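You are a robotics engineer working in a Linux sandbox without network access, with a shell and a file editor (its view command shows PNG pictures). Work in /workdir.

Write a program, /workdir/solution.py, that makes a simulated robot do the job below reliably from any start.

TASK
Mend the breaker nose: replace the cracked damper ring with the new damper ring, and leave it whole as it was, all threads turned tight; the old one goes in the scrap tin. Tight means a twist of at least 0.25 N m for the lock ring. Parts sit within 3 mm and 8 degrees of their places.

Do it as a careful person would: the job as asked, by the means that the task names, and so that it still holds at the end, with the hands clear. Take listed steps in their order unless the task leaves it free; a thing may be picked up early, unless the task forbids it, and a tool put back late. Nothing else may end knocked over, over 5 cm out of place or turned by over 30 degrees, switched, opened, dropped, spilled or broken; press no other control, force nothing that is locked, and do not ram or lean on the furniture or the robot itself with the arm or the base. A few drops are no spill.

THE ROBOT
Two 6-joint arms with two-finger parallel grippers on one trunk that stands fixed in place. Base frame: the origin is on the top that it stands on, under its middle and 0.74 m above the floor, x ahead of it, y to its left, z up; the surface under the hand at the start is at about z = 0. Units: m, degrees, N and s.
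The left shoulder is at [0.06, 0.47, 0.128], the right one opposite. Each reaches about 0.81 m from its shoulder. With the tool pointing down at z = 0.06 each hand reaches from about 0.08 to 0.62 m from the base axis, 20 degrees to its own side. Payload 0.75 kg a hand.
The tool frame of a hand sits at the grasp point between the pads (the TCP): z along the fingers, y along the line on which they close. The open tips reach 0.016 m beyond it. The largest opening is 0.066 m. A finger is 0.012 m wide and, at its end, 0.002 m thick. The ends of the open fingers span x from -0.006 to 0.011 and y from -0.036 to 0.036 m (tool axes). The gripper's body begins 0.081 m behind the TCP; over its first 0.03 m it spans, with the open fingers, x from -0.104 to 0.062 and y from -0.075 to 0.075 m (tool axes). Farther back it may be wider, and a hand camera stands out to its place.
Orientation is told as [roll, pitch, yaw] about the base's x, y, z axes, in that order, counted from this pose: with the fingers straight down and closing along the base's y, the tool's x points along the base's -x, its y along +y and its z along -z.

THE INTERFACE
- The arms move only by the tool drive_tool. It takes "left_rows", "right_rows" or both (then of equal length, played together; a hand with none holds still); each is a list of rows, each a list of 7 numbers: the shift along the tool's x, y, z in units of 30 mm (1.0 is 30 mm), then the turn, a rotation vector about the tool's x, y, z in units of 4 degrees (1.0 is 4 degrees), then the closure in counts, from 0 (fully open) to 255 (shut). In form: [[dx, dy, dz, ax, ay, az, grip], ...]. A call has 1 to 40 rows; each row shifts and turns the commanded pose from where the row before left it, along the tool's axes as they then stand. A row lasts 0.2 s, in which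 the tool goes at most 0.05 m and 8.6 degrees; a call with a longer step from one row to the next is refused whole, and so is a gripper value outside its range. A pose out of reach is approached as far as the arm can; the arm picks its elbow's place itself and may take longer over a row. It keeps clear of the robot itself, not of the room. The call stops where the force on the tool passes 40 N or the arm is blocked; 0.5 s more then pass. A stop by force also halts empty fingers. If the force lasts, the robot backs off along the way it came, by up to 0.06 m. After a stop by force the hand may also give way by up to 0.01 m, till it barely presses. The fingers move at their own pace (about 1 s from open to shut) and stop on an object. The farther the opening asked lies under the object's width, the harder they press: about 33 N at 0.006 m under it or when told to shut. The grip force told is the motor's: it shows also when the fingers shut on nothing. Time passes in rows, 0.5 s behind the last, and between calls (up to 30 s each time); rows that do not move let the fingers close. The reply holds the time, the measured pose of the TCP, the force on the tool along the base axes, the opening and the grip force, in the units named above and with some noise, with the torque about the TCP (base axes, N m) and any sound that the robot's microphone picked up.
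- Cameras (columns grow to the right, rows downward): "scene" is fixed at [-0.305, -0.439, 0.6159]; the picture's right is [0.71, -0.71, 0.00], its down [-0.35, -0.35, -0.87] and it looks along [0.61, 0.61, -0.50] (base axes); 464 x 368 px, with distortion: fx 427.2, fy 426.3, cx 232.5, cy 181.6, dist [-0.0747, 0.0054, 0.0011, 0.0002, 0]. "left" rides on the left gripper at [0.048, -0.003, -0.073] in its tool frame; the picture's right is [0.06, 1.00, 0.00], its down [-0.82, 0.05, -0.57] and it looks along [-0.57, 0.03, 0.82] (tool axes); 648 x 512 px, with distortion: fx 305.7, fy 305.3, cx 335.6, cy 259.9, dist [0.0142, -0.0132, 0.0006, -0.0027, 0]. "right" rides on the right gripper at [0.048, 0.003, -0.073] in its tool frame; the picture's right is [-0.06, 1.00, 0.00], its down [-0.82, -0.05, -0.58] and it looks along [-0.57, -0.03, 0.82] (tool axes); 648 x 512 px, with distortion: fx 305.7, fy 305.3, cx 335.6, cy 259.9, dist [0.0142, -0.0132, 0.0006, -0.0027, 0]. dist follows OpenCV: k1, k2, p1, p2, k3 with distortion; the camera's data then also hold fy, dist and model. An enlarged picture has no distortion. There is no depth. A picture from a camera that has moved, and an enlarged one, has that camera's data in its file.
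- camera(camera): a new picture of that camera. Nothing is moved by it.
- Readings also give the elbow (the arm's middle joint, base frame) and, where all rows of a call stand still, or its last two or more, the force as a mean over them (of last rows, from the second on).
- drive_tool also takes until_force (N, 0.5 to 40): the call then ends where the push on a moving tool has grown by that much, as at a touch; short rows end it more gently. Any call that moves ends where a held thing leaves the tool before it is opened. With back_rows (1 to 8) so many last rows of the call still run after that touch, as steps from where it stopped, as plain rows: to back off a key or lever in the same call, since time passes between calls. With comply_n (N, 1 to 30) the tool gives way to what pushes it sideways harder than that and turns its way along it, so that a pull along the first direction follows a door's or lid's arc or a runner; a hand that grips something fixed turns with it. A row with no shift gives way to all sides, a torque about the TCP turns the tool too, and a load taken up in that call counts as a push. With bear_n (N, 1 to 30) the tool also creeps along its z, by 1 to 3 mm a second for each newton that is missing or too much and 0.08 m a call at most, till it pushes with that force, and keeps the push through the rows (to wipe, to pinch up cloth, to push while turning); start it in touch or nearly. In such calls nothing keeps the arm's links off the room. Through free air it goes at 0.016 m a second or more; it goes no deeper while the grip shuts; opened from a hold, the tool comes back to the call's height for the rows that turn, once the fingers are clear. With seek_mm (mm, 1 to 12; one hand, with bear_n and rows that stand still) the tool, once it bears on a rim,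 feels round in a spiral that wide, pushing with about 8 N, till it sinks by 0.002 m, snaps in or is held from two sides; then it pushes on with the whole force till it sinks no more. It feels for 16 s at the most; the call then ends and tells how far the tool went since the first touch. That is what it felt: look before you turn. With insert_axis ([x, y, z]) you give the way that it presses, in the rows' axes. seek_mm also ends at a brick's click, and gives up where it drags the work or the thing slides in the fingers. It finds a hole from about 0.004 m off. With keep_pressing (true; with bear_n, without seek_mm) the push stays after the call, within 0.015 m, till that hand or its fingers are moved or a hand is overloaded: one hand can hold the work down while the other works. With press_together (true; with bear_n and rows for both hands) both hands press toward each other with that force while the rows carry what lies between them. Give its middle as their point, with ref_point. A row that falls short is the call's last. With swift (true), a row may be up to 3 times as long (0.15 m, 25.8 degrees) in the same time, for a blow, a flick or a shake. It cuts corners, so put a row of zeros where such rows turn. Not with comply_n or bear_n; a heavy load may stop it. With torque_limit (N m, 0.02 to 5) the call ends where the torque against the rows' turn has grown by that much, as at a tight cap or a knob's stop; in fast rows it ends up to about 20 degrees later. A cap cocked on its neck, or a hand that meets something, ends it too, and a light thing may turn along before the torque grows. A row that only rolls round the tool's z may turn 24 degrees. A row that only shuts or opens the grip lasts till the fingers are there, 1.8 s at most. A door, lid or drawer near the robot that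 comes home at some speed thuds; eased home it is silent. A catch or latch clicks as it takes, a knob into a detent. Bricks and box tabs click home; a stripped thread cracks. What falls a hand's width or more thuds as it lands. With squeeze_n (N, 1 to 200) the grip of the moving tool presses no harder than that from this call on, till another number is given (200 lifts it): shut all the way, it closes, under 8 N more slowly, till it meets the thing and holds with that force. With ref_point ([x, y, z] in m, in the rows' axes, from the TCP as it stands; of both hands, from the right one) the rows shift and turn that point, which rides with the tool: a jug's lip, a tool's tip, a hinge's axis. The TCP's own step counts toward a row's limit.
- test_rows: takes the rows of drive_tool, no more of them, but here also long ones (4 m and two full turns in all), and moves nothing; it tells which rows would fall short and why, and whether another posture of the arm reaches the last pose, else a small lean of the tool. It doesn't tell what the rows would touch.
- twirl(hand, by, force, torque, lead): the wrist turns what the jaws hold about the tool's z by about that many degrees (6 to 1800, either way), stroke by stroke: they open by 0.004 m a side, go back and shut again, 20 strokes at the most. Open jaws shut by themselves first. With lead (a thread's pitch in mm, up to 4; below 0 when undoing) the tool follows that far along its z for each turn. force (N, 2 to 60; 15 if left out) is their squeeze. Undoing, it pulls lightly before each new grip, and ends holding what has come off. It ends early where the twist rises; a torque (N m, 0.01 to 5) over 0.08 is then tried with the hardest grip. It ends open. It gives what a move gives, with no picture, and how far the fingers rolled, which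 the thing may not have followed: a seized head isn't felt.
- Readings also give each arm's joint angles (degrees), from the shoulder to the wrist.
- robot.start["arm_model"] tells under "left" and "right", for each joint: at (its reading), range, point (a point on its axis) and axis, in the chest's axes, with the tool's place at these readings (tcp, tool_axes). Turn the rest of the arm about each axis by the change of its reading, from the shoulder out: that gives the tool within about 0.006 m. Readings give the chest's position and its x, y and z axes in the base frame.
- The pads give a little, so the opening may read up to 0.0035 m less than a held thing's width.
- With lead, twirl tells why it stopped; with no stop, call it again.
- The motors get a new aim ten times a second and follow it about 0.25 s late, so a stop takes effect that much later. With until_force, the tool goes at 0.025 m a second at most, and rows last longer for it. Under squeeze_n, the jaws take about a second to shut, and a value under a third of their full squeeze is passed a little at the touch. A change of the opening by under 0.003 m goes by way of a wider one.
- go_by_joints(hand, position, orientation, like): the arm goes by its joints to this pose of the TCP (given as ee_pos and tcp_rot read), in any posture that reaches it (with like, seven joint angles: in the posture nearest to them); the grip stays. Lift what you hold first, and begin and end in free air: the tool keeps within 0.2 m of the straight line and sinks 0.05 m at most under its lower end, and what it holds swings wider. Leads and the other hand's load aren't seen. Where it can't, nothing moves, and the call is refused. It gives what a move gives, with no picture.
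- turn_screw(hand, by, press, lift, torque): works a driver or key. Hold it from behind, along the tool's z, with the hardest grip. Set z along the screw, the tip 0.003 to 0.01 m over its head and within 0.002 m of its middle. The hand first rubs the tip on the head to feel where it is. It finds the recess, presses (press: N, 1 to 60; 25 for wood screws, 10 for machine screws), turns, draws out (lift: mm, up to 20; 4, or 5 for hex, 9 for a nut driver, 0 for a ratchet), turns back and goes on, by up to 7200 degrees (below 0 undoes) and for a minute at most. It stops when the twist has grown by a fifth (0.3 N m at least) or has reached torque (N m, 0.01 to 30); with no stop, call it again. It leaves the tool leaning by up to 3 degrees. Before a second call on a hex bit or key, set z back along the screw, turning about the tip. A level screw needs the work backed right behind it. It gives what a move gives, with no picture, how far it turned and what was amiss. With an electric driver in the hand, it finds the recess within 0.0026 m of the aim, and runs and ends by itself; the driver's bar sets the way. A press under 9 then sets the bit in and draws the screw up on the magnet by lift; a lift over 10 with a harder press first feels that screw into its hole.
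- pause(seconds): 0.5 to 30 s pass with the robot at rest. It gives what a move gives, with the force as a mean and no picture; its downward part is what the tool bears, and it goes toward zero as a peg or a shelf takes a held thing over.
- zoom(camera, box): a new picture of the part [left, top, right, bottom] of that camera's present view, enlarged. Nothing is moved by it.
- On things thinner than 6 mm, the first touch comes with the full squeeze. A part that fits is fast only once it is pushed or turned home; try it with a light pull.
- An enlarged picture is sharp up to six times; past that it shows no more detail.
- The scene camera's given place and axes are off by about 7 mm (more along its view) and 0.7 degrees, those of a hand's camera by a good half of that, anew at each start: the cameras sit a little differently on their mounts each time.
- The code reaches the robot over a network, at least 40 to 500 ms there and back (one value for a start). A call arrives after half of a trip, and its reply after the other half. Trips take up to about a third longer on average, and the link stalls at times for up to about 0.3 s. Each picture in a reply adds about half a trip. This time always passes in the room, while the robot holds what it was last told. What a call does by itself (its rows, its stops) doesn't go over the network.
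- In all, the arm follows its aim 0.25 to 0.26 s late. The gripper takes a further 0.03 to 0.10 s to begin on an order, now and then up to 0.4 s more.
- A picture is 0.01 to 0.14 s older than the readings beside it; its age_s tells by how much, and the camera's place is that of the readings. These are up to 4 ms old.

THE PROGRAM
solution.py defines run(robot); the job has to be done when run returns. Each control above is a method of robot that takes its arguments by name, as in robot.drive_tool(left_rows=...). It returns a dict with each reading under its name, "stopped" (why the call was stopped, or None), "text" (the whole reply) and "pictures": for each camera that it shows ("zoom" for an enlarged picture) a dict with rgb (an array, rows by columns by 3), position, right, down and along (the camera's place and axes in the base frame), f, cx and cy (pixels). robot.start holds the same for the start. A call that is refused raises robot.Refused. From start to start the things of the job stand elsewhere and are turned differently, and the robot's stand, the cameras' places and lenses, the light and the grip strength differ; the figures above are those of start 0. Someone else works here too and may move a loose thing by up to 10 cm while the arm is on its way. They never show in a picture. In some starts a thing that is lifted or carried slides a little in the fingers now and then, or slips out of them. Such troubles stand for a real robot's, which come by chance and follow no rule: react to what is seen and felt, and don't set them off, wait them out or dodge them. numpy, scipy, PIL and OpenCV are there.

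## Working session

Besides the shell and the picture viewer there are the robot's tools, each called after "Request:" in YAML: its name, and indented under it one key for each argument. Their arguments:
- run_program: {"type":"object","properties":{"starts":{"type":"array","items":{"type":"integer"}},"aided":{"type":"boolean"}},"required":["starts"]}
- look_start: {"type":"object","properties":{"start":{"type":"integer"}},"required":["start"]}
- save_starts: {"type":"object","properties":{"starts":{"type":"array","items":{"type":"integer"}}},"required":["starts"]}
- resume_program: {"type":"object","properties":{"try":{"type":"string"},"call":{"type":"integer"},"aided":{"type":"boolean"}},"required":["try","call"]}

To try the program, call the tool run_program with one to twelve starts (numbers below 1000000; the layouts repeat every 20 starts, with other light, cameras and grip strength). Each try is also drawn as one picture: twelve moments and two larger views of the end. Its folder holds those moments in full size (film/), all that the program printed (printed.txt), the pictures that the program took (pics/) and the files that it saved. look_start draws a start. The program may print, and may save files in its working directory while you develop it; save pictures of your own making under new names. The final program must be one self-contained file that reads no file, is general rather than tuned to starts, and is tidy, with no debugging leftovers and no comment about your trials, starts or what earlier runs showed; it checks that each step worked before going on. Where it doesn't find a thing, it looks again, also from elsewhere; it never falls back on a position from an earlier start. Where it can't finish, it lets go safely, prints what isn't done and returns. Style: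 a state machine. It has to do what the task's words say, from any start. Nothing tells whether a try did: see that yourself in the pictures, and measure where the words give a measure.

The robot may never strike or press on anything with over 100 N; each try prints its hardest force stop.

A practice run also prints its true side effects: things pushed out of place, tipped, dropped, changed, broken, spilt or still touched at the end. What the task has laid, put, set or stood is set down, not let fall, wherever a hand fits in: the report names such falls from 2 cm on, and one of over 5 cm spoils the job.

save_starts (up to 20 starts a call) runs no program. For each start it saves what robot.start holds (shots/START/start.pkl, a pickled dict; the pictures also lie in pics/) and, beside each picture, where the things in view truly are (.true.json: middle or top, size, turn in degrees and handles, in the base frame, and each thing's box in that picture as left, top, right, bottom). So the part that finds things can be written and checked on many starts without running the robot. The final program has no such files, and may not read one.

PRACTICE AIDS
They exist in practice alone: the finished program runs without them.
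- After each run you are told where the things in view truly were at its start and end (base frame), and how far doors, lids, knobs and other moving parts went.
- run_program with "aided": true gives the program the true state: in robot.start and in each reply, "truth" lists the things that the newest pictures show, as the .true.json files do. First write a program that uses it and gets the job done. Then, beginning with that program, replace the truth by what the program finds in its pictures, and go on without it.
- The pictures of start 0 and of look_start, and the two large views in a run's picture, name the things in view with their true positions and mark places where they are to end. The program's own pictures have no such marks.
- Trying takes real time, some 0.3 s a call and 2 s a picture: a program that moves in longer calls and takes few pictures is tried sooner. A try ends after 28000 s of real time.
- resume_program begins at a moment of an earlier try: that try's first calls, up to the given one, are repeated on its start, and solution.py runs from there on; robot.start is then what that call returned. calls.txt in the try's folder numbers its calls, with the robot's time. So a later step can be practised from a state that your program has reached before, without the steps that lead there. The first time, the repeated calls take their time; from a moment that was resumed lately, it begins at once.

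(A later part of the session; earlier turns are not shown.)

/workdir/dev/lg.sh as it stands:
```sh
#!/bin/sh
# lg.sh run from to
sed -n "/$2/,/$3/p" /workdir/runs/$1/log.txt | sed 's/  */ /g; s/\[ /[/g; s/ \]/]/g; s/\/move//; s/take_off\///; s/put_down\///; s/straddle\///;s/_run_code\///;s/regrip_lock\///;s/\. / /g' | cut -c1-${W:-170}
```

```bash
cd /workdir; cat src/50_parts.py src/45_tin.py src/35_table.py; cat dev/lab.py
```

```text
# ---------------------------------------------------------------- the parts in a picture

# All parts are tubes; a part's frame lies in the middle of its foot. The seat is the foot's
# height on the spindle, and the pinch is how far above the foot the fingertips hold it. The hue
# tells how much redder and yellower than the table it is, and by how much that may vary.
Part = namedtuple("Part", "name radius bore height seat pinch hue")
CAP = Part("dust cap", *np.array([16.8, 9.8, 21, 134, 8]) * MM, (0.7, -0.2, 0.2))
LOCK = Part("lock ring", *np.array([19, 12.35, 12, 121, 4]) * MM, (-0.16, -0.26, 0.11))
SLEEVE = Part("grip sleeve", *np.array([25.8, 12.5, 32, 89, 14]) * MM, (-0.17, -0.28, 0.11))
COLLAR = Part("thrust collar", *np.array([21, 12.35, 9, 80, 3]) * MM, (0.02, 0.44, 0.2))
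OLD = Part("cracked damper ring", *np.array([22, 12.45, 14, 66, 4]) * MM, (0.08, -0.03, 0.11))
NEW = OLD._replace(name="new damper ring", hue=(0.43, 0.37, 0.18))
BEVEL = 0.8 * MM


def tube_outline(part, eye):
    """The edges of a part that show from an eye above it; a wall seen edge-on has only one."""
    def arc(radius, z, least, most):
        rim = circle(radius, z, 48)
        toward = eye[:2] - rim[:, :2]
        front = (toward * rim[:, :2]).sum(1) / norm(toward, axis=1) / radius
        return rim[(front >= least) & (front <= most)]

    def radius_at_brim(rim):
        return norm(rim[:, :2] + (eye[:2] - rim[:, :2]) * (brim - BEVEL) / eye[2], axis=1)

    brim, blur = part.height - BEVEL, 0.013 * norm(eye)
    foot, floor = arc(part.radius, BEVEL, 0.2, 2), circle(part.bore, BEVEL, 48)
    return np.vstack([arc(part.radius, brim, -2, 0), arc(part.radius - 0.7 * BEVEL, part.height, 0.5, 2),
                      arc(part.bore, brim, 0.4, 2), arc(part.bore + BEVEL, part.height, -2, 0),
                      foot[radius_at_brim(foot) > part.radius + blur],
                      floor[radius_at_brim(floor) < part.bore - blur]])


def likely_shifts(view, outline, frame, shifts, count):
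    """Those of the shifts that lay the outline best on edges, kept apart from each other."""
    across = cross_directions(view, outline, frame)[2]
    logs = np.log(view.smooth + 15)
    pixels = view.pixels(outline[:, PLACE] + shifts[:, None], frame)
    step = norm(sample(logs, pixels + 1.5 * across) - sample(logs, pixels - 1.5 * across), axis=2)
    score = np.minimum(step, 0.35).mean(1)
    for _ in range(count):
        best = shifts[score.argmax()]
        score[norm(shifts - best, axis=1) < 2.5 * MM] = 0
        yield best


def fit_part(view, part, guess, spread):
    """The part's pose as this picture shows it."""
    def outline_at(frame):
        return tube_outline(part, view.eye(frame))

    steps = [np.arange(-int(2.5 * wide / step), int(2.5 * wide / step) + 1) * step
             for wide, step in zip(spread, (0.8 * MM, 0.8 * MM, 2 * MM))]
    shifts = np.array(np.meshgrid(*steps)).reshape(3, -1).T
    fits = [fit_outline(view, outline_at, guess, [*spread, 1e-4], (3, 2, 2), part.pinch * UP, [*shift, 0, 0, 0])
            for shift in likely_shifts(view, tube_outline(part, view.eye(guess)), guess, shifts, 4)]
    return max(fits, key=hit_count)


def likeness(tints, part):
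    return np.exp(-0.5 * (norm(tints[..., :2] - part.hue[:2], axis=-1) / part.hue[2]) ** 2)


def looks_like(view, part, frame):
    """Whether the part's top shows at that pose, in the part's colour."""
    pixels = view.pixels(circle((part.radius + part.bore) / 2, part.height, 36)[:, PLACE], frame)
    return np.mean(view.shows(pixels) & (likeness(sample(view.tints, pixels[None]), part) > 0.5)) > 0.5


def roundness(tints, radii):
    """How clearly edges run along circles of these radii round each cell."""
    along_x, along_y = np.gradient(tints, axis=(0, 1))
    grain = ((along_x + 1j * along_y) ** 2).sum(2)
    grain /= abs(grain) + 0.04 ** 2
    spokes = PATCH[..., 0] + 1j * PATCH[..., 1]
    rims = sum(np.exp(-0.5 * ((abs(spokes) - radius) / MM) ** 2) for radius in radii)
    stencil = rims / rims.sum() * np.exp(2j * np.angle(spokes))
    return cv2.filter2D(grain.real, -1, stencil.real) + cv2.filter2D(grain.imag, -1, stencil.imag)


def find_part(view, part, region, floor):
    """The place of the part, if it shows lying flat at that height in the region; else None."""
    tints, shown = from_above(view, floor + part.height)
    face = (abs(norm(PATCH, axis=2) - (part.radius + part.bore) / 2) < 2.5 * MM).astype("f4")
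    alike = cv2.filter2D(likeness(tints, part) * shown, -1, face / face.sum())
    circular = roundness(tints, (part.radius, part.bore))
    for place in peaks(circular * alike * region - 0.15, 3, part.radius):
        fit = fit_part(view, part, pose(place + floor * UP), [1.2 * MM, 1.2 * MM, 0.7 * MM, DEG, DEG])
        if at_cells(circular, place) + fit.share > 1.15 and fit.count > 47 and looks_like(view, part, fit.frame):
            return fit.frame[:3, 3]
    return None


def drum(radius, foot, top):
    return np.vstack([circle(radius, z, 24)[:, PLACE] for z in (foot, top)])


def find_on_spindle(view, part, jig):
    """The height of the part's foot, if it shows on the spindle; else None."""
    fingers, fits = view.covered, []
    for foot in np.arange(part.seat + 3 * MM, SHAFT_TOP + 14 * MM, 10 * MM):
        top = foot + part.height
        view.covered = fingers.copy()
        for radius, end in [(14 * MM, SHAFT_TOP), (10.5 * MM, SPINDLE_TOP)]:
            if top < end:
                view.cover(drum(radius, top - 3 * MM, end), jig)
        fit = fit_part(view, part, raised(jig, foot), [0.4 * MM, 0.4 * MM, 3 * MM, DEG, DEG])
        if fit.share > 0.5 and fit.count > 15 and looks_like(view, part, fit.frame):
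            fits.append(fit)
    return max(fits, key=hit_count).frame[2, 3] if fits else None
# ---------------------------------------------------------------- the tin in a picture

TIN_HALF = np.array([64, 54]) * MM
TIN_RIM, TIN_FLOOR = 35 * MM, 4 * MM


def outside_box(points, frame, half):
    """How far points lie outside a level rectangle; inside it is negative."""
    beyond = abs(carried(inverse(frame), points)[..., :2]) - half
    return norm(np.maximum(beyond, 0), axis=-1) + np.minimum(beyond.max(-1), 0)


def find_tin(view, region):
    """The pose of the tin, a rim that is grey inside and warmer outside, and how clear it is."""
    tints, shown = from_above(view, TIN_RIM)
    grey = shown * np.clip((-0.25 - tints[..., RED] - tints[..., YELLOW]) / 0.2, -0.5, 0.5)
    trials = []
    for yaw in np.arange(0, 180, 4) * DEG:
        beyond = outside_box(PATCH, level([0, 0, 0], yaw), TIN_HALF)
        stencil = -beyond * np.exp(-0.5 * (beyond / (4 * MM)) ** 2)
        stencil /= abs(stencil).sum()
        in_sight = cv2.filter2D(shown.astype("f4"), -1, abs(stencil))
        score = 2 * cv2.filter2D(grey, -1, stencil) / np.maximum(in_sight, 0.7) * region
        trials.append((level(TABLE.reshape(-1, 3)[score.argmax()], yaw), score.max()))
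    return max(trials, key=lambda trial: trial[1])
# ---------------------------------------------------------------- the table seen from above

CELL = 2 * MM
TABLE = np.dstack(np.mgrid[-0.06:0.6:CELL, -0.44:0.44:CELL, 0:1])
PATCH = np.dstack(np.mgrid[-50:51, -50:51, 0:1]) * CELL


def from_above(view, z):
    """The picture's tints laid on the table's cells at that height, and which cells it shows."""
    pixels = view.pixels(TABLE + z * UP)
    return sample(view.tints, pixels), view.shows(pixels)


def wooden(tints):
    red, yellow, light = np.moveaxis(tints, -1, 0)
    return (abs(red) < 0.08) & (abs(yellow) < 0.11) & (red + yellow > -0.13) & (light > -1)


def blurred(chart, width):
    return cv2.GaussianBlur(chart.astype("f4"), (0, 0), width / CELL)


def depth_in(region):
    """How far each cell lies inside the region."""
    return CELL * cv2.distanceTransform(region.astype("u1"), cv2.DIST_L2, 5)


def at_cells(chart, points):
    return sample(chart.astype("f4"), np.atleast_2d(points - TABLE[0, 0])[None, :, 1::-1] / CELL)[0]


def around(position, radius):
    return norm((TABLE - position)[..., :2], axis=2) < radius


def peaks(score, count, apart):
    """The places of a chart's highest scores."""
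    score = score.copy()
    for _ in range(count):
        best = np.unravel_index(score.argmax(), score.shape)
        if score[best] <= 0:
            return
        yield TABLE[best]
        score[around(TABLE[best], apart)] = 0
import sys,glob,time,pickle; sys.path.insert(0,'/workdir/dev')
from core import *; from rec import *; from mont import mont; from draw import overlay
np.set_printoptions(precision=1,suppress=True,linewidth=200)
DR=list(np.array([(23,66,80),(22,80,89),(27.2,89,121),(20,121,133),(18,133,155)])*MM)
class Lab:
    def __init__(s,r):
        s.run,s.L=load(r);st=s.L[0][3]
        for c in st['pictures']: st['pictures'][c]=pic(s.run,s.L[0],c)
        s.start=st;s.arms={k:Arm(s,k) for k in('left','right')}
        for k,a in s.arms.items():
            v=View(st['pictures'][k]);f=fit_fingers(v,a.tool,a.opening);a.mount=inverse(f.frame)@v.camera
        s.T={t['name']:t for e in s.L[::-1] for t in e[3].get('truth',[]) if 'centre' in t}
        s.nose=np.array(s.T['dust cap']['centre'])*[1,1,0]
    def camera(s,camera): return {'pictures':{camera:pic(s.run,s.L[s.k])}}
    def look(s,k):
        s.k=k;a=s.arms[list(s.L[k][3]['pictures'])[0]];a.read(s.L[k-1][3]);return a,a.look()
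def S12():
    for r,T,C in pickle.load(open('/workdir/dev/S12.pkl','rb')):
        run,L=load(r);V={}
        for k,(c,m) in C.items(): v=V[k]=View(pic(run,L[k]));v.camera=c;v.covered=m
        yield r[-3:],T,level(np.array(T['dust cap']['centre'])*[1,1,0]),V
PARTS=[CAP,LOCK,SLEEVE,COLLAR,OLD,NEW]
def S8():
    for rn in('/workdir/runs/008_start8','/workdir/runs/008_start2'):
        l=Lab(rn);fs=sorted(glob.glob(rn+'/state_*.pkl'),key=lambda f:int(f.split('_')[-1][:-4]));k0=0
        for f in fs:
            n,d,ar,side=pickle.load(open(f,'rb'));l.arms[side].bias=ar[side]['bias']
            for e in l.L[k0+1:n+1]:
                if e[1]=='camera' and e[2]['camera']==side:
                    a,v=l.look(e[0]);yield rn[-1]+':%d'%e[0],{t['name']:t for t in e[3]['truth'] if 'centre' in t},level(l.nose),v,a
            k0=n
def loose():
    for r,T,jig,v,a in S8(): yield r,T,jig,v
    for r,T,jig,V in S12():
        for k,v in V.items(): yield r+':%d'%k,T,jig,v
def views(rn,sel=None):
    """(n, view, tool, opening, jig, held, part, stack, truth) for each look of a harness run."""
    run,L=load('/workdir/runs/'+rn);byn={e[0]:e for e in L};T={}
    off=0
    f=open(run+'/views.pkl','rb');last=0
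    while True:
        try: n,cam,tool,op,jig,held,part,stack=pickle.load(f)
        except EOFError: return
        for k in range(last,n+1):
            if k in byn: T.update({t['name']:t for t in byn[k][3].get('truth') or [] if 'centre' in t})
        last=n
        if sel is not None and n not in sel: continue
        v=View(pic(run,byn[n]));v.camera=cam;cover_fingers(v,tool,op)
        if held is not None: v.cover(drum(part.radius+MM,0,part.height),tool@held)
        yield n,v,tool,op,jig,held,part,stack,dict(T)
def state(rn,n):
    fs=sorted(int(f.split('_')[-1][:-4]) for f in glob.glob('/workdir/runs/%s/state_*.pkl'%rn))
    k=max(k for k in fs if k<=n);return pickle.load(open('/workdir/runs/%s/state_%d.pkl'%(rn,k),'rb'))[1]
```

```bash
cd /workdir; W=200 dev/lg.sh 017_start27 '== 1[12][0-9] TAKE_OFF old' 'XXXX' | head -70
```

```text
== 122 TAKE_OFF old t 283 real 314
123 r take_hold/travel 14 [-0.2 0.8 169.2] [0 -0.5] j6 0 w 58.1 g 0 [-1 -4 -6.] 0.01 
124 look
 jig 0.96 229 [0.1 0 -0.]
125 r glide 11 [-1 0.5 89.3] [-0.1 -0.5] j6 0 w 58.1 g 0 [1 7 1.] -0.04 
126 r glide 6 [-0 -0.1 68.6] [-0.1 -0.6] j6 0 w 58.1 g 0 [0 -1 -2.] -0.01 
127 r settle 4 [0.5 0.6 70.] [-0.1 -0.4] j6 0 w 58.1 g 0 [-3 -11 -3.] 0.01 
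128 r take_hold/pinch/grip 2 [-1.6 1.1 70.] [-0.4 -0.4] j6 0 w 42.6 g 32 [-2 -1 -0.] 0.0 
129 r glide 7 [-1.3 0.9 77.6] [-0.5 -0.9] j6 -0 w 42.6 g 34 [3 13 0.] -0.04 
 T old [0 0 73.] tilt 0 yaw -90.0
130 r draw_off/glide 17 [-1.7 -0.4 137.7] [-0.2 -0.8] j6 -0 w 42.6 g 33 [-2 -11 -7.] 0.05 foot [-0.1 -1.4 133.7] 
 T old [0 -2 134.] tilt 0 yaw -90.0
131 r draw_off/glide 12 [-1.5 0.7 173.4] [-0.1 -0.7] j6 -1 w 42.6 g 33 [-1 -5 -5.] 0.02 foot [0.1 -0.4 169.4] 
 T old [0 -1 169.] tilt 0 yaw -89.0
== 131 PUT_DOWN old t 306 real 327
PUT_DOWN: there is no free place for the cracked damper ring
!! old PUT_DOWN: there is no free place for the cracked damper ring
== 131 RECOVER old t 306 real 333
132 r draw_off/glide 5 [-1.5 1.4 174.9] [0 -0.5] j6 -1 w 42.6 g 32 [4 17 8.] -0.01 foot [0.1 0.3 170.9] 
 T old [0 0 171.] tilt 0 yaw -89.0
== 132 PUT_DOWN old t 312 real 336
PUT_DOWN: there is no free place for the cracked damper ring
!! old PUT_DOWN: there is no free place for the cracked damper ring
== 132 RECOVER old t 312 real 342
== 132 PUT_DOWN old t 312 real 342
PUT_DOWN: there is no free place for the cracked damper ring
!! old PUT_DOWN: there is no free place for the cracked damper ring
== 132 RECOVER old t 312 real 353
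== 132 PUT_DOWN old t 312 real 353
PUT_DOWN: there is no free place for the cracked damper ring
!! old PUT_DOWN: there is no free place for the cracked damper ring
== 132 RECOVER old t 312 real 361
== 132 PUT_DOWN old t 312 real 361
PUT_DOWN: there is no free place for the cracked damper ring
!! old PUT_DOWN: there is no free place for the cracked damper ring
== 132 RECOVER old t 312 real 372
== 132 PUT_DOWN old t 312 real 372
PUT_DOWN: there is no free place for the cracked damper ring
!! old PUT_DOWN: there is no free place for the cracked damper ring
== 132 RECOVER old t 312 real 380
== 132 PUT_DOWN old t 312 real 380
PUT_DOWN: there is no free place for the cracked damper ring
!! old PUT_DOWN: there is no free place for the cracked damper ring
== 132 RECOVER old t 312 real 388
== 132 PUT_DOWN old t 312 real 388
PUT_DOWN: there is no free place for the cracked damper ring
!! old PUT_DOWN: there is no free place for the cracked damper ring
== 132 RECOVER old t 312 real 394
== 132 PUT_DOWN old t 312 real 394
PUT_DOWN: there is no free place for the cracked damper ring
!! old PUT_DOWN: there is no free place for the cracked damper ring
== 132 RECOVER old t 312 real 400
== 132 PUT_DOWN old t 312 real 400
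PUT_DOWN: there is no free place for the cracked damper ring
!! old PUT_DOWN: there is no free place for the cracked damper ring
== 132 RECOVER old t 312 real 406
== 132 PUT_DOWN old t 312 real 406
PUT_DOWN: there is no free place for the cracked damper ring
!! old PUT_DOWN: there is no free place for the cracked damper ring
== 132 RECOVER old t 312 real 412
== 132 PUT_DOWN old t 312 real 412
PUT_DOWN: there is no free place for the cracked damper ring
!! old PUT_DOWN: there is no free place for the cracked damper ring
== 132 RECOVER old t 312 real 419
== 132 PUT_DOWN old t 312 real 419
PUT_DOWN: there is no free place for the cracked damper ring
!! old PUT_DOWN: there is no free place for the cracked damper ring
== 132 RECOVER old t 312 real 426
== 132 PUT_DOWN old t 312 real 426
PUT_DOWN: there is no free place for the cracked damper ring
```

```bash
cd /workdir; grep -n -i "stop\|!!" runs/017_start30/log.txt | cut -c1-260 | head -20; echo; for s in 38 26 36; do grep -n "!!" runs/017_start$s/log.txt | cut -c1-200; done
```

```text
519:298 r _run_code/screw/roll 21 [ -0.8  -2.4 130.5] [-0.1 -0.5] j6 -6 w 37.0 g 33 [1. 3. 1.] -0.08  ['stops so far: 1, the hardest at 40 N', 'stopped in row 12 (right hand): the force on the tool passed its limit at 40 N (the readings are from after th']
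521:299 r take_hold/let_go/grip 2 [ -0.8  -2.4 130.4] [-0.1 -0.5] j6 -7 w 52.6 g 0 [4. 8. 4.] -0.05  ['stops so far: 1, the hardest at 40 N']
522:300 r unscrew/take_hold/move 12 [ -0.7   0.1 128.9] [-0.2  0.2] j6 151 w 52.6 g 0 [-4. -5. -5.] 0.03  ['stops so far: 1, the hardest at 40 N']
525:302 r straddle/settle/move 4 [ -0.    0.8 128.2] [-0.   0.4] j6 151 w 52.6 g 0 [13. 23.  6.] -0.03  ['stops so far: 1, the hardest at 40 N']
526:303 r take_hold/pinch/grip 2 [ -0.4   0.1 127.6] [-0.1  0.2] j6 151 w 36.8 g 33 [ 7. 14.  2.] -0.08  ['stops so far: 1, the hardest at 40 N']
527:304 r _run_code/unscrew/roll 21 [  0.4  -0.5 129.1] [-0.1  0.2] j6 -149 w 36.8 g 33 [ 0.  1. -0.] -0.02  ['stops so far: 1, the hardest at 40 N']
529:305 r take_hold/let_go/grip 2 [  0.4  -0.2 129.4] [-0.   0.3] j6 -149 w 52.8 g 0 [-3. -7. -5.] -0.01  ['stops so far: 1, the hardest at 40 N']
530:306 r take_off/take_hold/move 11 [  0.6   2.4 131.5] [-0.1  0.4] j6 1 w 52.8 g 0 [12. 23.  6.] -0.05  ['stops so far: 1, the hardest at 40 N']
533:308 r straddle/settle/move 4 [ -0.5   0.7 126.4] [-0.3 -0.2] j6 1 w 52.8 g 0 [-7. -9. -7.] -0.05  ['stops so far: 1, the hardest at 40 N']
534:309 r straddle/settle/move 4 [  0.4   0.4 128. ] [-0.1 -0.2] j6 1 w 52.8 g 0 [-3. -5. -5.] -0.01  ['stops so far: 1, the hardest at 40 N']
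535:310 r straddle/settle/move 4 [  1.1   1.6 125.6] [-0.1  0.2] j6 1 w 52.8 g 0 [14. 27.  6.] -0.09  ['stops so far: 1, the hardest at 40 N']
536:311 r straddle/settle/move 4 [  1.5   1.4 126.6] [0.1 0.2] j6 1 w 52.8 g 0 [14. 25.  5.] 0.01  ['stops so far: 1, the hardest at 40 N']
537:312 r straddle/settle/move 4 [  0.6   0.9 129. ] [-0.   0.1] j6 1 w 52.8 g 0 [ 4. 10.  0.] -0.01  ['stops so far: 1, the hardest at 40 N']
538:313 r take_hold/pinch/grip 2 [  0.4   1.3 129. ] [-0.1  0.2] j6 1 w 37.1 g 33 [ 5. 10.  1.] -0.02  ['stops so far: 1, the hardest at 40 N']
539:314 r take_off/glide/move 7 [  0.9   1.8 145.4] [0.1 0.2] j6 1 w 37.1 g 33 [10. 19.  6.] -0.05  ['stops so far: 1, the hardest at 40 N']
541:315 r draw_off/glide/move 10 [  0.5   2.4 186.8] [1.9 3.9] j6 1 w 37.1 g 32 [ 9. 16.  9.] -0.03 foot [  0.3   1.3 183.2] ['stops so far: 1, the hardest at 40 N']
544:316 r slide_on/travel/move 4 [  1.1   1.4 176.9] [0.2 0.1] j6 1 w 37.1 g 33 [ 9. 17.  4.] -0.05 foot [  0.7   0.1 173.4] ['stops so far: 1, the hardest at 40 N']
549:318 r slide_on/settle/move 4 [  0.5   1.3 173.8] [0.5 0.9] j6 1 w 37.1 g 33 [-12. -22. -13.] 0.08 foot [ -0.    0.2 170.4] ['stops so far: 1, the hardest at 40 N']
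551:319 r slide_on/settle/move 4 [  0.2   0.7 164. ] [0.1 0.2] j6 0 w 37.1 g 34 [ -8. -15. -11.] -0.03 foot [ -0.4  -0.4 160.6] ['stops so far: 1, the hardest at 40 N']
553:320 r press/glide/move 6 [  0.4   1.2 162.4] [0.2 0.7] j6 1 w 37.1 g 32 [-12. -22. -11.] 0.04 foot [ -0.2   0.1 159. ] ['stops so far: 1, the hardest at 40 N']

260:!! old PUT_DOWN: the hand does not get into the tin
406:!! lock e held thing left the tool; the commanded pose is now the measured one
522:!! lock e held thing left the tool; the commanded pose is now the measured one
369:!! collar e held thing left the tool; the commanded pose is now the measured one
```

```bash
cd /workdir; sed -n 470,640p runs/017_start30/log.txt | sed "s/\['stops so far: 1, the hardest at 40 N'\]//" | sed 's/  */ /g; s/\[ /[/g; s/ \]/]/g; s/\/move//; s/take_off\///; s/put_down\///; s/straddle\///;s/_run_code\///;s/regrip_lock\///;s/\. / /g' | cut -c1-190
```

```text
270 r pick_up/glide 8 [-27.3 -117.4 56.5] [0.6 1.1] j6 71 w 36.5 g 32 [1 1 1.] -0.02 foot [-28.6 -116.4 53.6] 
 T lock [-33 -116 53.] tilt 1 yaw -49.0
== 270 SLIDE_ON lock t 556 real 512
271 r slide_on/travel 17 [-2.6 3.5 173.2] [-0.1 -0.6] j6 1 w 36.5 g 33 [1 2 -5.] 0.02 foot [-4 2.4 170.3] 
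 T lock [-3 2 171.] tilt 1 yaw 26.0
272 look
 part lock 0.90 107 tool [1.1 -0.1 18.1] [0 0.4] world [-2.3 2.3 170.8] True
 jig 0.99 172 [1.2 0.7 -0.]
273 r slide_on/settle 4 [-0.4 2.1 173.] [0.3 0.6] j6 1 w 36.5 g 33 [-15 -27 -12.] 0.02 foot [-0.9 1.1 170.9] 
 T lock [0 1 171.] tilt 1 yaw 26.0
274 r slide_on/settle 4 [0.1 2.1 168.] [0.3 0.3] j6 1 w 36.5 g 33 [-12 -24 -11.] 0.07 foot [-0.4 1.1 165.9] 
 T lock [0 1 166.] tilt 1 yaw 26.0
275 r slide_on/settle 4 [-0.3 2 169.5] [0.1 0.5] j6 0 w 36.5 g 33 [-15 -27 -12.] 0.06 foot [-0.8 1 167.3] 
276 r slide_on/settle 4 [0.6 1.5 169.5] [0.4 0.3] j6 1 w 36.5 g 33 [-12 -21 -10.] 0.01 foot [0.1 0.5 167.4] 
277 r slide_on/settle 4 [0.9 2.3 165.7] [0.2 0.4] j6 1 w 36.5 g 33 [10 16 8.] -0.02 foot [0.4 1.3 163.6] 
 T lock [1 1 163.] tilt 0 yaw 26.0
278 r slide_on/settle 4 [1 1.5 169.6] [0.3 0.4] j6 0 w 36.5 g 33 [-14 -27 -12.] 0.05 foot [0.5 0.6 167.5] 
 T lock [1 0 167.] tilt 1 yaw 26.0
279 r press/glide 6 [1 2.9 164.6] [0.2 0.5] j6 1 w 36.5 g 33 [-7 -15 -7.] 0.02 foot [0.5 2 162.5] 
 T lock [1 1 162.] tilt 0 yaw 26.0
280 r press/glide 6 [1.3 2.8 156.7] [0.3 0.5] j6 1 w 36.5 g 33 [10 17 8.] 0.02 foot [0.8 1.9 154.5] 
 T lock [1 1 155.] tilt 1 yaw 26.0
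281 r press/glide 6 [-0.1 1 151.7] [0.2 0.4] j6 0 w 36.5 g 33 [-12 -23 -9.] 0.07 foot [-0.5 -0 149.6] 
 T lock [0 0 149.] tilt 1 yaw 26.0
282 r press/glide 6 [0.5 0.9 140.2] [-0.1 -0.4] j6 1 w 36.5 g 33 [0 1 -1.] 0.01 foot [0.1 -0.2 138.] 
 T lock [1 0 138.] tilt 1 yaw 25.0
283 r press/glide 6 [1.2 2.3 135.5] [0.3 0.4] j6 0 w 36.5 g 33 [8 14 7.] 0.01 foot [0.7 1.3 133.4] 
 T lock [1 1 133.] tilt 1 yaw 26.0
284 r press/glide 6 [0.5 1.8 133.7] [0.3 0.6] j6 0 w 36.5 g 32 [-4 -7 -1.] 0.04 foot [-0 0.8 131.6] 
285 r press/glide 6 [0.2 1.4 127.4] [-0.1 0.] j6 0 w 36.5 g 33 [6 10 6.] -0.02 foot [-0.3 0.4 125.3] 
 T lock [0 0 125.] tilt 0 yaw 26.0
286 r slide_on/let_go/grip 2 [0.5 1.9 127.5] [0 0.2] j6 0 w 52.8 g 0 [1 4 2.] -0.02 foot [0 0.9 125.3] 
287 r slide_on/glide 8 [1.2 2.6 170.2] [-0.1 -0.4] j6 0 w 52.8 g 0 [11 21 7.] -0.02 
== 287 INSPECT lock t 588 real 537
288 look
 jig 0.99 200 [-0.3 0.1 0.1]
 spindle lock 125.2
== 288 CHOOSE lock t 588 real 539
== 288 SCREW lock t 588 real 539
289 r take_hold/travel 11 [0.3 1.4 178.] [0.3 0.4] j6 -150 w 52.8 g 0 [-11 -19 -10.] 0.02 
290 look
 jig 0.96 158 [-0.1 0.6 -0.5]
291 r glide 9 [0.8 1.7 136.3] [0.4 0.5] j6 -149 w 52.8 g 0 [-9 -17 -6.] -0.02 
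292 r settle 4 [1.1 1 134.1] [0.4 0.3] j6 -149 w 52.8 g 0 [-4 -8 -3.] -0.02 
293 r settle 4 [0.5 1.5 132.9] [0.2 0.4] j6 -149 w 52.8 g 0 [-8 -15 -6.] 0.03 
294 r settle 4 [0.7 2 130.7] [0.2 0.5] j6 -149 w 52.8 g 0 [5 8 1.] 0.05 
295 r settle 4 [0.4 -0.3 130.9] [0.2 -0.1] j6 -149 w 52.8 g 0 [-9 -17 -7.] 0.01 
296 r take_hold/pinch/grip 2 [1 -0.4 131.1] [0.2 -0.1] j6 -149 w 37.0 g 33 [5 7 4.] -0.06 
297 r press/glide 5 [1 -0.3 131.1] [0.4 0.4] j6 -149 w 37.0 g 33 [4 8 6.] 0.05 
298 r screw/roll 21 [-0.8 -2.4 130.5] [-0.1 -0.5] j6 -6 w 37.0 g 33 [1 3 1.] -0.08 ['stops so far: 1, the hardest at 40 N', 'stopped in row 12 (right hand): the force on the tool passed its 
== 298 UNSCREW lock t 609 real 553
299 r take_hold/let_go/grip 2 [-0.8 -2.4 130.4] [-0.1 -0.5] j6 -7 w 52.6 g 0 [4 8 4.] -0.05 
300 r unscrew/take_hold 12 [-0.7 0.1 128.9] [-0.2 0.2] j6 151 w 52.6 g 0 [-4 -5 -5.] 0.03 
301 look
 jig 0.97 159 [0.2 -0.2 0.5]
302 r settle 4 [-0 0.8 128.2] [-0 0.4] j6 151 w 52.6 g 0 [13 23 6.] -0.03 
303 r take_hold/pinch/grip 2 [-0.4 0.1 127.6] [-0.1 0.2] j6 151 w 36.8 g 33 [7 14 2.] -0.08 
304 r unscrew/roll 21 [0.4 -0.5 129.1] [-0.1 0.2] j6 -149 w 36.8 g 33 [0 1 -0.] -0.02 
== 304 TAKE_OFF lock t 622 real 562
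305 r take_hold/let_go/grip 2 [0.4 -0.2 129.4] [-0 0.3] j6 -149 w 52.8 g 0 [-3 -7 -5.] -0.01 
306 r take_hold 11 [0.6 2.4 131.5] [-0.1 0.4] j6 1 w 52.8 g 0 [12 23 6.] -0.05 
307 look
 jig 0.98 190 [0.2 -0.4 -0.1]
308 r settle 4 [-0.5 0.7 126.4] [-0.3 -0.2] j6 1 w 52.8 g 0 [-7 -9 -7.] -0.05 
309 r settle 4 [0.4 0.4 128.] [-0.1 -0.2] j6 1 w 52.8 g 0 [-3 -5 -5.] -0.01 
310 r settle 4 [1.1 1.6 125.6] [-0.1 0.2] j6 1 w 52.8 g 0 [14 27 6.] -0.09 
311 r settle 4 [1.5 1.4 126.6] [0.1 0.2] j6 1 w 52.8 g 0 [14 25 5.] 0.01 
312 r settle 4 [0.6 0.9 129.] [-0 0.1] j6 1 w 52.8 g 0 [4 10 0.] -0.01 
313 r take_hold/pinch/grip 2 [0.4 1.3 129.] [-0.1 0.2] j6 1 w 37.1 g 33 [5 10 1.] -0.02 
314 r glide 7 [0.9 1.8 145.4] [0.1 0.2] j6 1 w 37.1 g 33 [10 19 6.] -0.05 
 T lock [1 0 142.] tilt 0 yaw -177.0
315 r draw_off/glide 10 [0.5 2.4 186.8] [1.9 3.9] j6 1 w 37.1 g 32 [9 16 9.] -0.03 foot [0.3 1.3 183.2] 
 T lock [1 0 181.] tilt 4 yaw -177.0
== 315 SLIDE_ON lock t 642 real 574
316 r slide_on/travel 4 [1.1 1.4 176.9] [0.2 0.1] j6 1 w 37.1 g 33 [9 17 4.] -0.05 foot [0.7 0.1 173.4] 
 T lock [1 0 174.] tilt 0 yaw -177.0
317 look
 part lock 0.89 106 tool [1.3 -0.1 19.4] [0 0.2] world [1.3 0.2 173.3] True
 jig 0.98 169 [1 0.8 0.2]
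318 r slide_on/settle 4 [0.5 1.3 173.8] [0.5 0.9] j6 1 w 37.1 g 33 [-12 -22 -13.] 0.08 foot [-0 0.2 170.4] 
 T lock [0 -1 170.] tilt 1 yaw -177.0
319 r slide_on/settle 4 [0.2 0.7 164.] [0.1 0.2] j6 0 w 37.1 g 34 [-8 -15 -11.] -0.03 foot [-0.4 -0.4 160.6] 
 T lock [0 -1 161.] tilt 0 yaw -177.0
320 r press/glide 6 [0.4 1.2 162.4] [0.2 0.7] j6 1 w 37.1 g 32 [-12 -22 -11.] 0.04 foot [-0.2 0.1 159.] 
 T lock [0 0 159.] tilt 1 yaw -177.0
321 r press/glide 6 [1.3 3 147.8] [-0.1 -0.2] j6 0 w 37.1 g 33 [10 18 2.] 0.02 foot [0.7 1.8 144.5] 
 T lock [1 1 145.] tilt 0 yaw -177.0
322 r press/glide 6 [0.3 1.7 142.] [0.2 0.7] j6 1 w 37.1 g 33 [4 6 -0.] 0.01 foot [-0.3 0.6 138.6] 
 T lock [1 0 139.] tilt 1 yaw -177.0
323 r press/glide 6 [2.4 2.7 136.8] [0.5 0.6] j6 1 w 37.1 g 33 [14 26 10.] 0.01 foot [1.8 1.6 133.4] 
 T lock [2 1 133.] tilt 2 yaw -177.0
324 r press/glide 6 [0.3 1.8 128.7] [0.2 0.5] j6 1 w 37.1 g 33 [-3 -4 -4.] 0.0 foot [-0.2 0.7 125.3] 
 T lock [0 0 125.] tilt 0 yaw -177.0
325 r slide_on/let_go/grip 2 [0.3 1.8 131.2] [0.2 0.6] j6 1 w 52.5 g 0 [-10 -17 -8.] -0.02 foot [-0.2 0.7 127.8] 
326 r slide_on/glide 8 [-0.2 -1.6 177.7] [0.1 0.2] j6 0 w 52.5 g 0 [-10 -18 -12.] -0.04 
== 326 INSPECT lock t 661 real 589
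327 look
 jig 0.98 189 [-0.1 0.1 0.1]
 spindle lock 124.9
== 327 CHOOSE lock t 661 real 590
== 327 SCREW lock t 661 real 590
328 r take_hold/travel 11 [0.2 0.7 176.4] [0.2 0.3] j6 -150 w 52.5 g 0 [11 18 6.] -0.01 
329 look
 jig 0.93 149 [-0.3 0.4 -0.4]
330 r glide 9 [1.2 1.7 135.2] [0.4 0.8] j6 -149 w 52.5 g 0 [4 8 0.] 0.02 
331 r settle 4 [0.9 1.3 132.9] [0.3 0.7] j6 -150 w 52.5 g 0 [-2 -3 -3.] 0.06 
332 r settle 4 [0.8 1 126.9] [0.2 0.5] j6 -149 w 52.5 g 0 [3 4 -1.] 0.09 
333 r settle 4 [0.2 -0.2 129.9] [0 0.3] j6 -149 w 52.5 g 0 [9 18 5.] 0.02 
334 r take_hold/pinch/grip 2 [1.3 -0.3 129.9] [0.2 0.3] j6 -149 w 36.9 g 33 [3 7 0.] 0.02 
335 r press/glide 5 [1.3 0.1 129.7] [0.5 0.6] j6 -149 w 36.9 g 33 [7 11 3.] 0.02 
336 r screw/roll 21 [0 0.7 129.1] [0.4 0.7] j6 150 w 36.9 g 33 [4 11 4.] 0.09 
== 336 SCREW lock t 681 real 601
337 r take_hold/let_go/grip 2 [0.1 0.6 129.1] [0.4 0.8] j6 150 w 52.6 g 0 [2 4 1.] 0.0 
338 r screw/take_hold 18 [0.7 -0.1 132.3] [0.2 0.1] j6 -149 w 52.6 g 0 [8 14 2.] 0.02 
339 look
 jig 0.86 120 [0.3 0.1 0.7]
340 r settle 4 [-0.5 -0.8 132.6] [0 -0.] j6 -149 w 52.6 g 0 [-4 -8 -3.] -0.06 
341 r settle 4 [0.2 0.8 128.9] [0.2 0.3] j6 -149 w 52.6 g 0 [-1 -4 -5.] 0.01 
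342 r take_hold/pinch/grip 2 [1.2 -0 128.9] [0.2 0.2] j6 -149 w 36.8 g 33 [-9 -19 -8.] 0.06 
343 r press/glide 5 [1.3 -0.1 128.9] [0.4 0.5] j6 -149 w 36.8 g 33 [-13 -23 -6.] 0.01 
344 r screw/roll 21 [-0.2 0.5 127.5] [0.3 0.5] j6 150 w 36.8 g 33 [-4 -8 0.] 0.06 
 T lock [0 0 123.] tilt 0 yaw -54.0
== 344 SCREW lock t 700 real 615
345 r take_hold/let_go/grip 2 [-0.2 0.6 127.6] [0.3 0.5] j6 151 w 52.7 g 0 [-0 -1 -1.] -0.02 
346 r screw/take_hold 18 [0.7 -0.9 128.8] [0.1 -0.1] j6 -149 w 52.7 g 0 [-6 -11 -6.] 0.04 
347 look
 jig 0.88 122 [0.4 0.3 0.1]
348 r settle 4 [-0.6 -0.8 132.6] [-0.1 0.] j6 -149 w 52.7 g 0 [-12 -21 -10.] 0.04 
349 r settle 4 [0.4 -0.5 125.8] [0.2 -0.1] j6 -149 w 52.7 g 0 [-8 -15 -8.] -0.01 
350 r take_hold/pinch/grip 2 [0.4 -0.9 127.1] [0.2 -0.1] j6 -149 w 36.5 g 33 [-7 -14 -4.] 0.01 
351 r press/glide 5 [0.4 -0.8 127.] [0.3 0.2] j6 -149 w 36.5 g 32 [8 12 10.] -0.01 
352 r screw/roll 21 [-0.1 -0.2 125.7] [0.1 0.3] j6 150 w 36.5 g 32 [-2 -7 0.] 0.04 
== 352 SCREW lock t 718 real 630
353 r take_hold/let_go/grip 2 [0.4 1.1 125.6] [0.3 0.6] j6 151 w 52.8 g 0 [-4 -6 -3.] -0.02 
354 r screw/take_hold 18 [0.8 0.3 125.3] [0.2 -0.2] j6 -149 w 52.8 g 0 [-0 -3 -5.] -0.01 
355 look
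 jig 0.85 119 [0.4 0.1 0.3]
356 r settle 5 [1.9 -0.3 131.] [0.3 0.7] j6 -149 w 52.8 g 0 [3 4 2.] -0.06 
357 r settle 4 [0.7 0.6 126.9] [0.4 0.6] j6 -149 w 52.8 g 0 [10 17 6.] -0.03 
358 r take_hold/pinch/grip 2 [1.9 0.7 126.7] [0.5 0.7] j6 -149 w 36.8 g 33 [6 9 1.] 0.02 
359 r press/glide 5 [1.9 0.6 126.6] [0.6 0.7] j6 -149 w 36.8 g 33 [-10 -23 -4.] 0.09 
360 r screw/roll 38 [-2.5 -0.8 125.4] [-0.3 -0.2] j6 57 w 36.8 g 32 [6 11 6.] -0.43 ['stops so far: 1, the hardest at 40 N', 'stopped in row 28 (right hand): the torque grew by the amount as
 T lock [0 0 121.] tilt 0 yaw 161.0
361 r screw/roll 1 [-2.5 -0.8 125.4] [-0.3 -0.2] j6 57 w 36.8 g 33 [3 4 2.] 0.08 
362 r screw/roll 1 [-2.6 -0.8 125.4] [-0.2 -0.2] j6 58 w 36.8 g 34 [8 13 6.] 0.44 
363 r screw/roll 1 [-3.1 -0.9 125.5] [-0.2 -0.3] j6 61 w 36.9 g 33 [-6 -14 -0.] 0.49 
364 r screw/roll 1 [-3.4 -0.8 125.5] [-0.4 -0.2] j6 63 w 36.8 g 33 [1 1 1.] 0.48 
365 r screw/roll 1 [-4.5 -0.4 125.7] [-0.5 -0.2] j6 66 w 36.2 g 33 [-4 -5 -0.] 0.4 
366 r screw/roll 1 [-5.4 -0.3 125.5] [-0.6 -0.1] j6 69 w 36.2 g 34 [12 22 12.] 0.33 
367 r screw/roll 1 [-5.7 0.1 125.5] [-0.6 -0.] j6 71 w 36.2 g 32 [-6 -8 -0.] 0.39 
368 r screw/roll 1 [-6.6 0.5 125.5] [-0.8 0.] j6 74 w 35.6 g 33 [-9 -12 -3.] 0.22 
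369 r screw/roll 1 [-6.7 0.6 125.5] [-0.7 0.] j6 75 w 35.6 g 33 [-3 -6 1.] 0.54 
370 r screw/let_go/grip 2 [-4.1 -0.7 125.5] [-0.3 -0.3] j6 78 w 52.8 g 0 [-6 -8 -4.] 0.01 
== 370 INSPECT lock t 748 real 659
371 r seen_on_spindle/travel 11 [0.1 0 171.1] [-0.2 -0.5] j6 -1 w 52.8 g 0 [1 2 -2.] -0.03 
372 look
 jig 0.99 204 [0.1 -0 0.1]
 spindle lock 120.7
== 372 CHOOSE lock t 751 real 663
== 372 PICK_UP cap t 751 real 663
373 r pick_up/travel 14 [-89.2 -66.6 178.] [0.4 0.8] j6 -151 w 47.6 g 0 [0 -1 -2.] 0.02 
374 look
 find cap [-93.3 -62.6 -0.3]
375 r pick_up 7 [-92.8 -66.7 54.6] [0.2 0.1] j6 -151 w 47.6 g 0 [-1 -2 -3.] 0.01 
376 look
 find cap [-92.2 -64 0.1]
377 r settle 4 [-91.4 -66.5 54.6] [0.3 0.3] j6 -151 w 47.6 g 0 [2 3 -3.] -0.01 
378 r settle 4 [-92.2 -68.3 51.5] [0.3 0.3] j6 -151 w 47.6 g 0 [1 3 -5.] 0.0 
379 r settle 4 [-92.6 -69.3 53.] [0.1 -0.1] j6 -151 w 47.6 g 0 [-1 -4 -3.] -0.01 
380 r settle 4 [-93.3 -66.9 53.6] [0.1 -0.1] j6 -150 w 47.6 g 0 [2 7 -1.] -0.04 
381 r glide 9 [-93.4 -67.5 9.6] [-0.1 -0.2] j6 -151 w 47.6 g 0 [-2 -2 -5.] 0.01 
```

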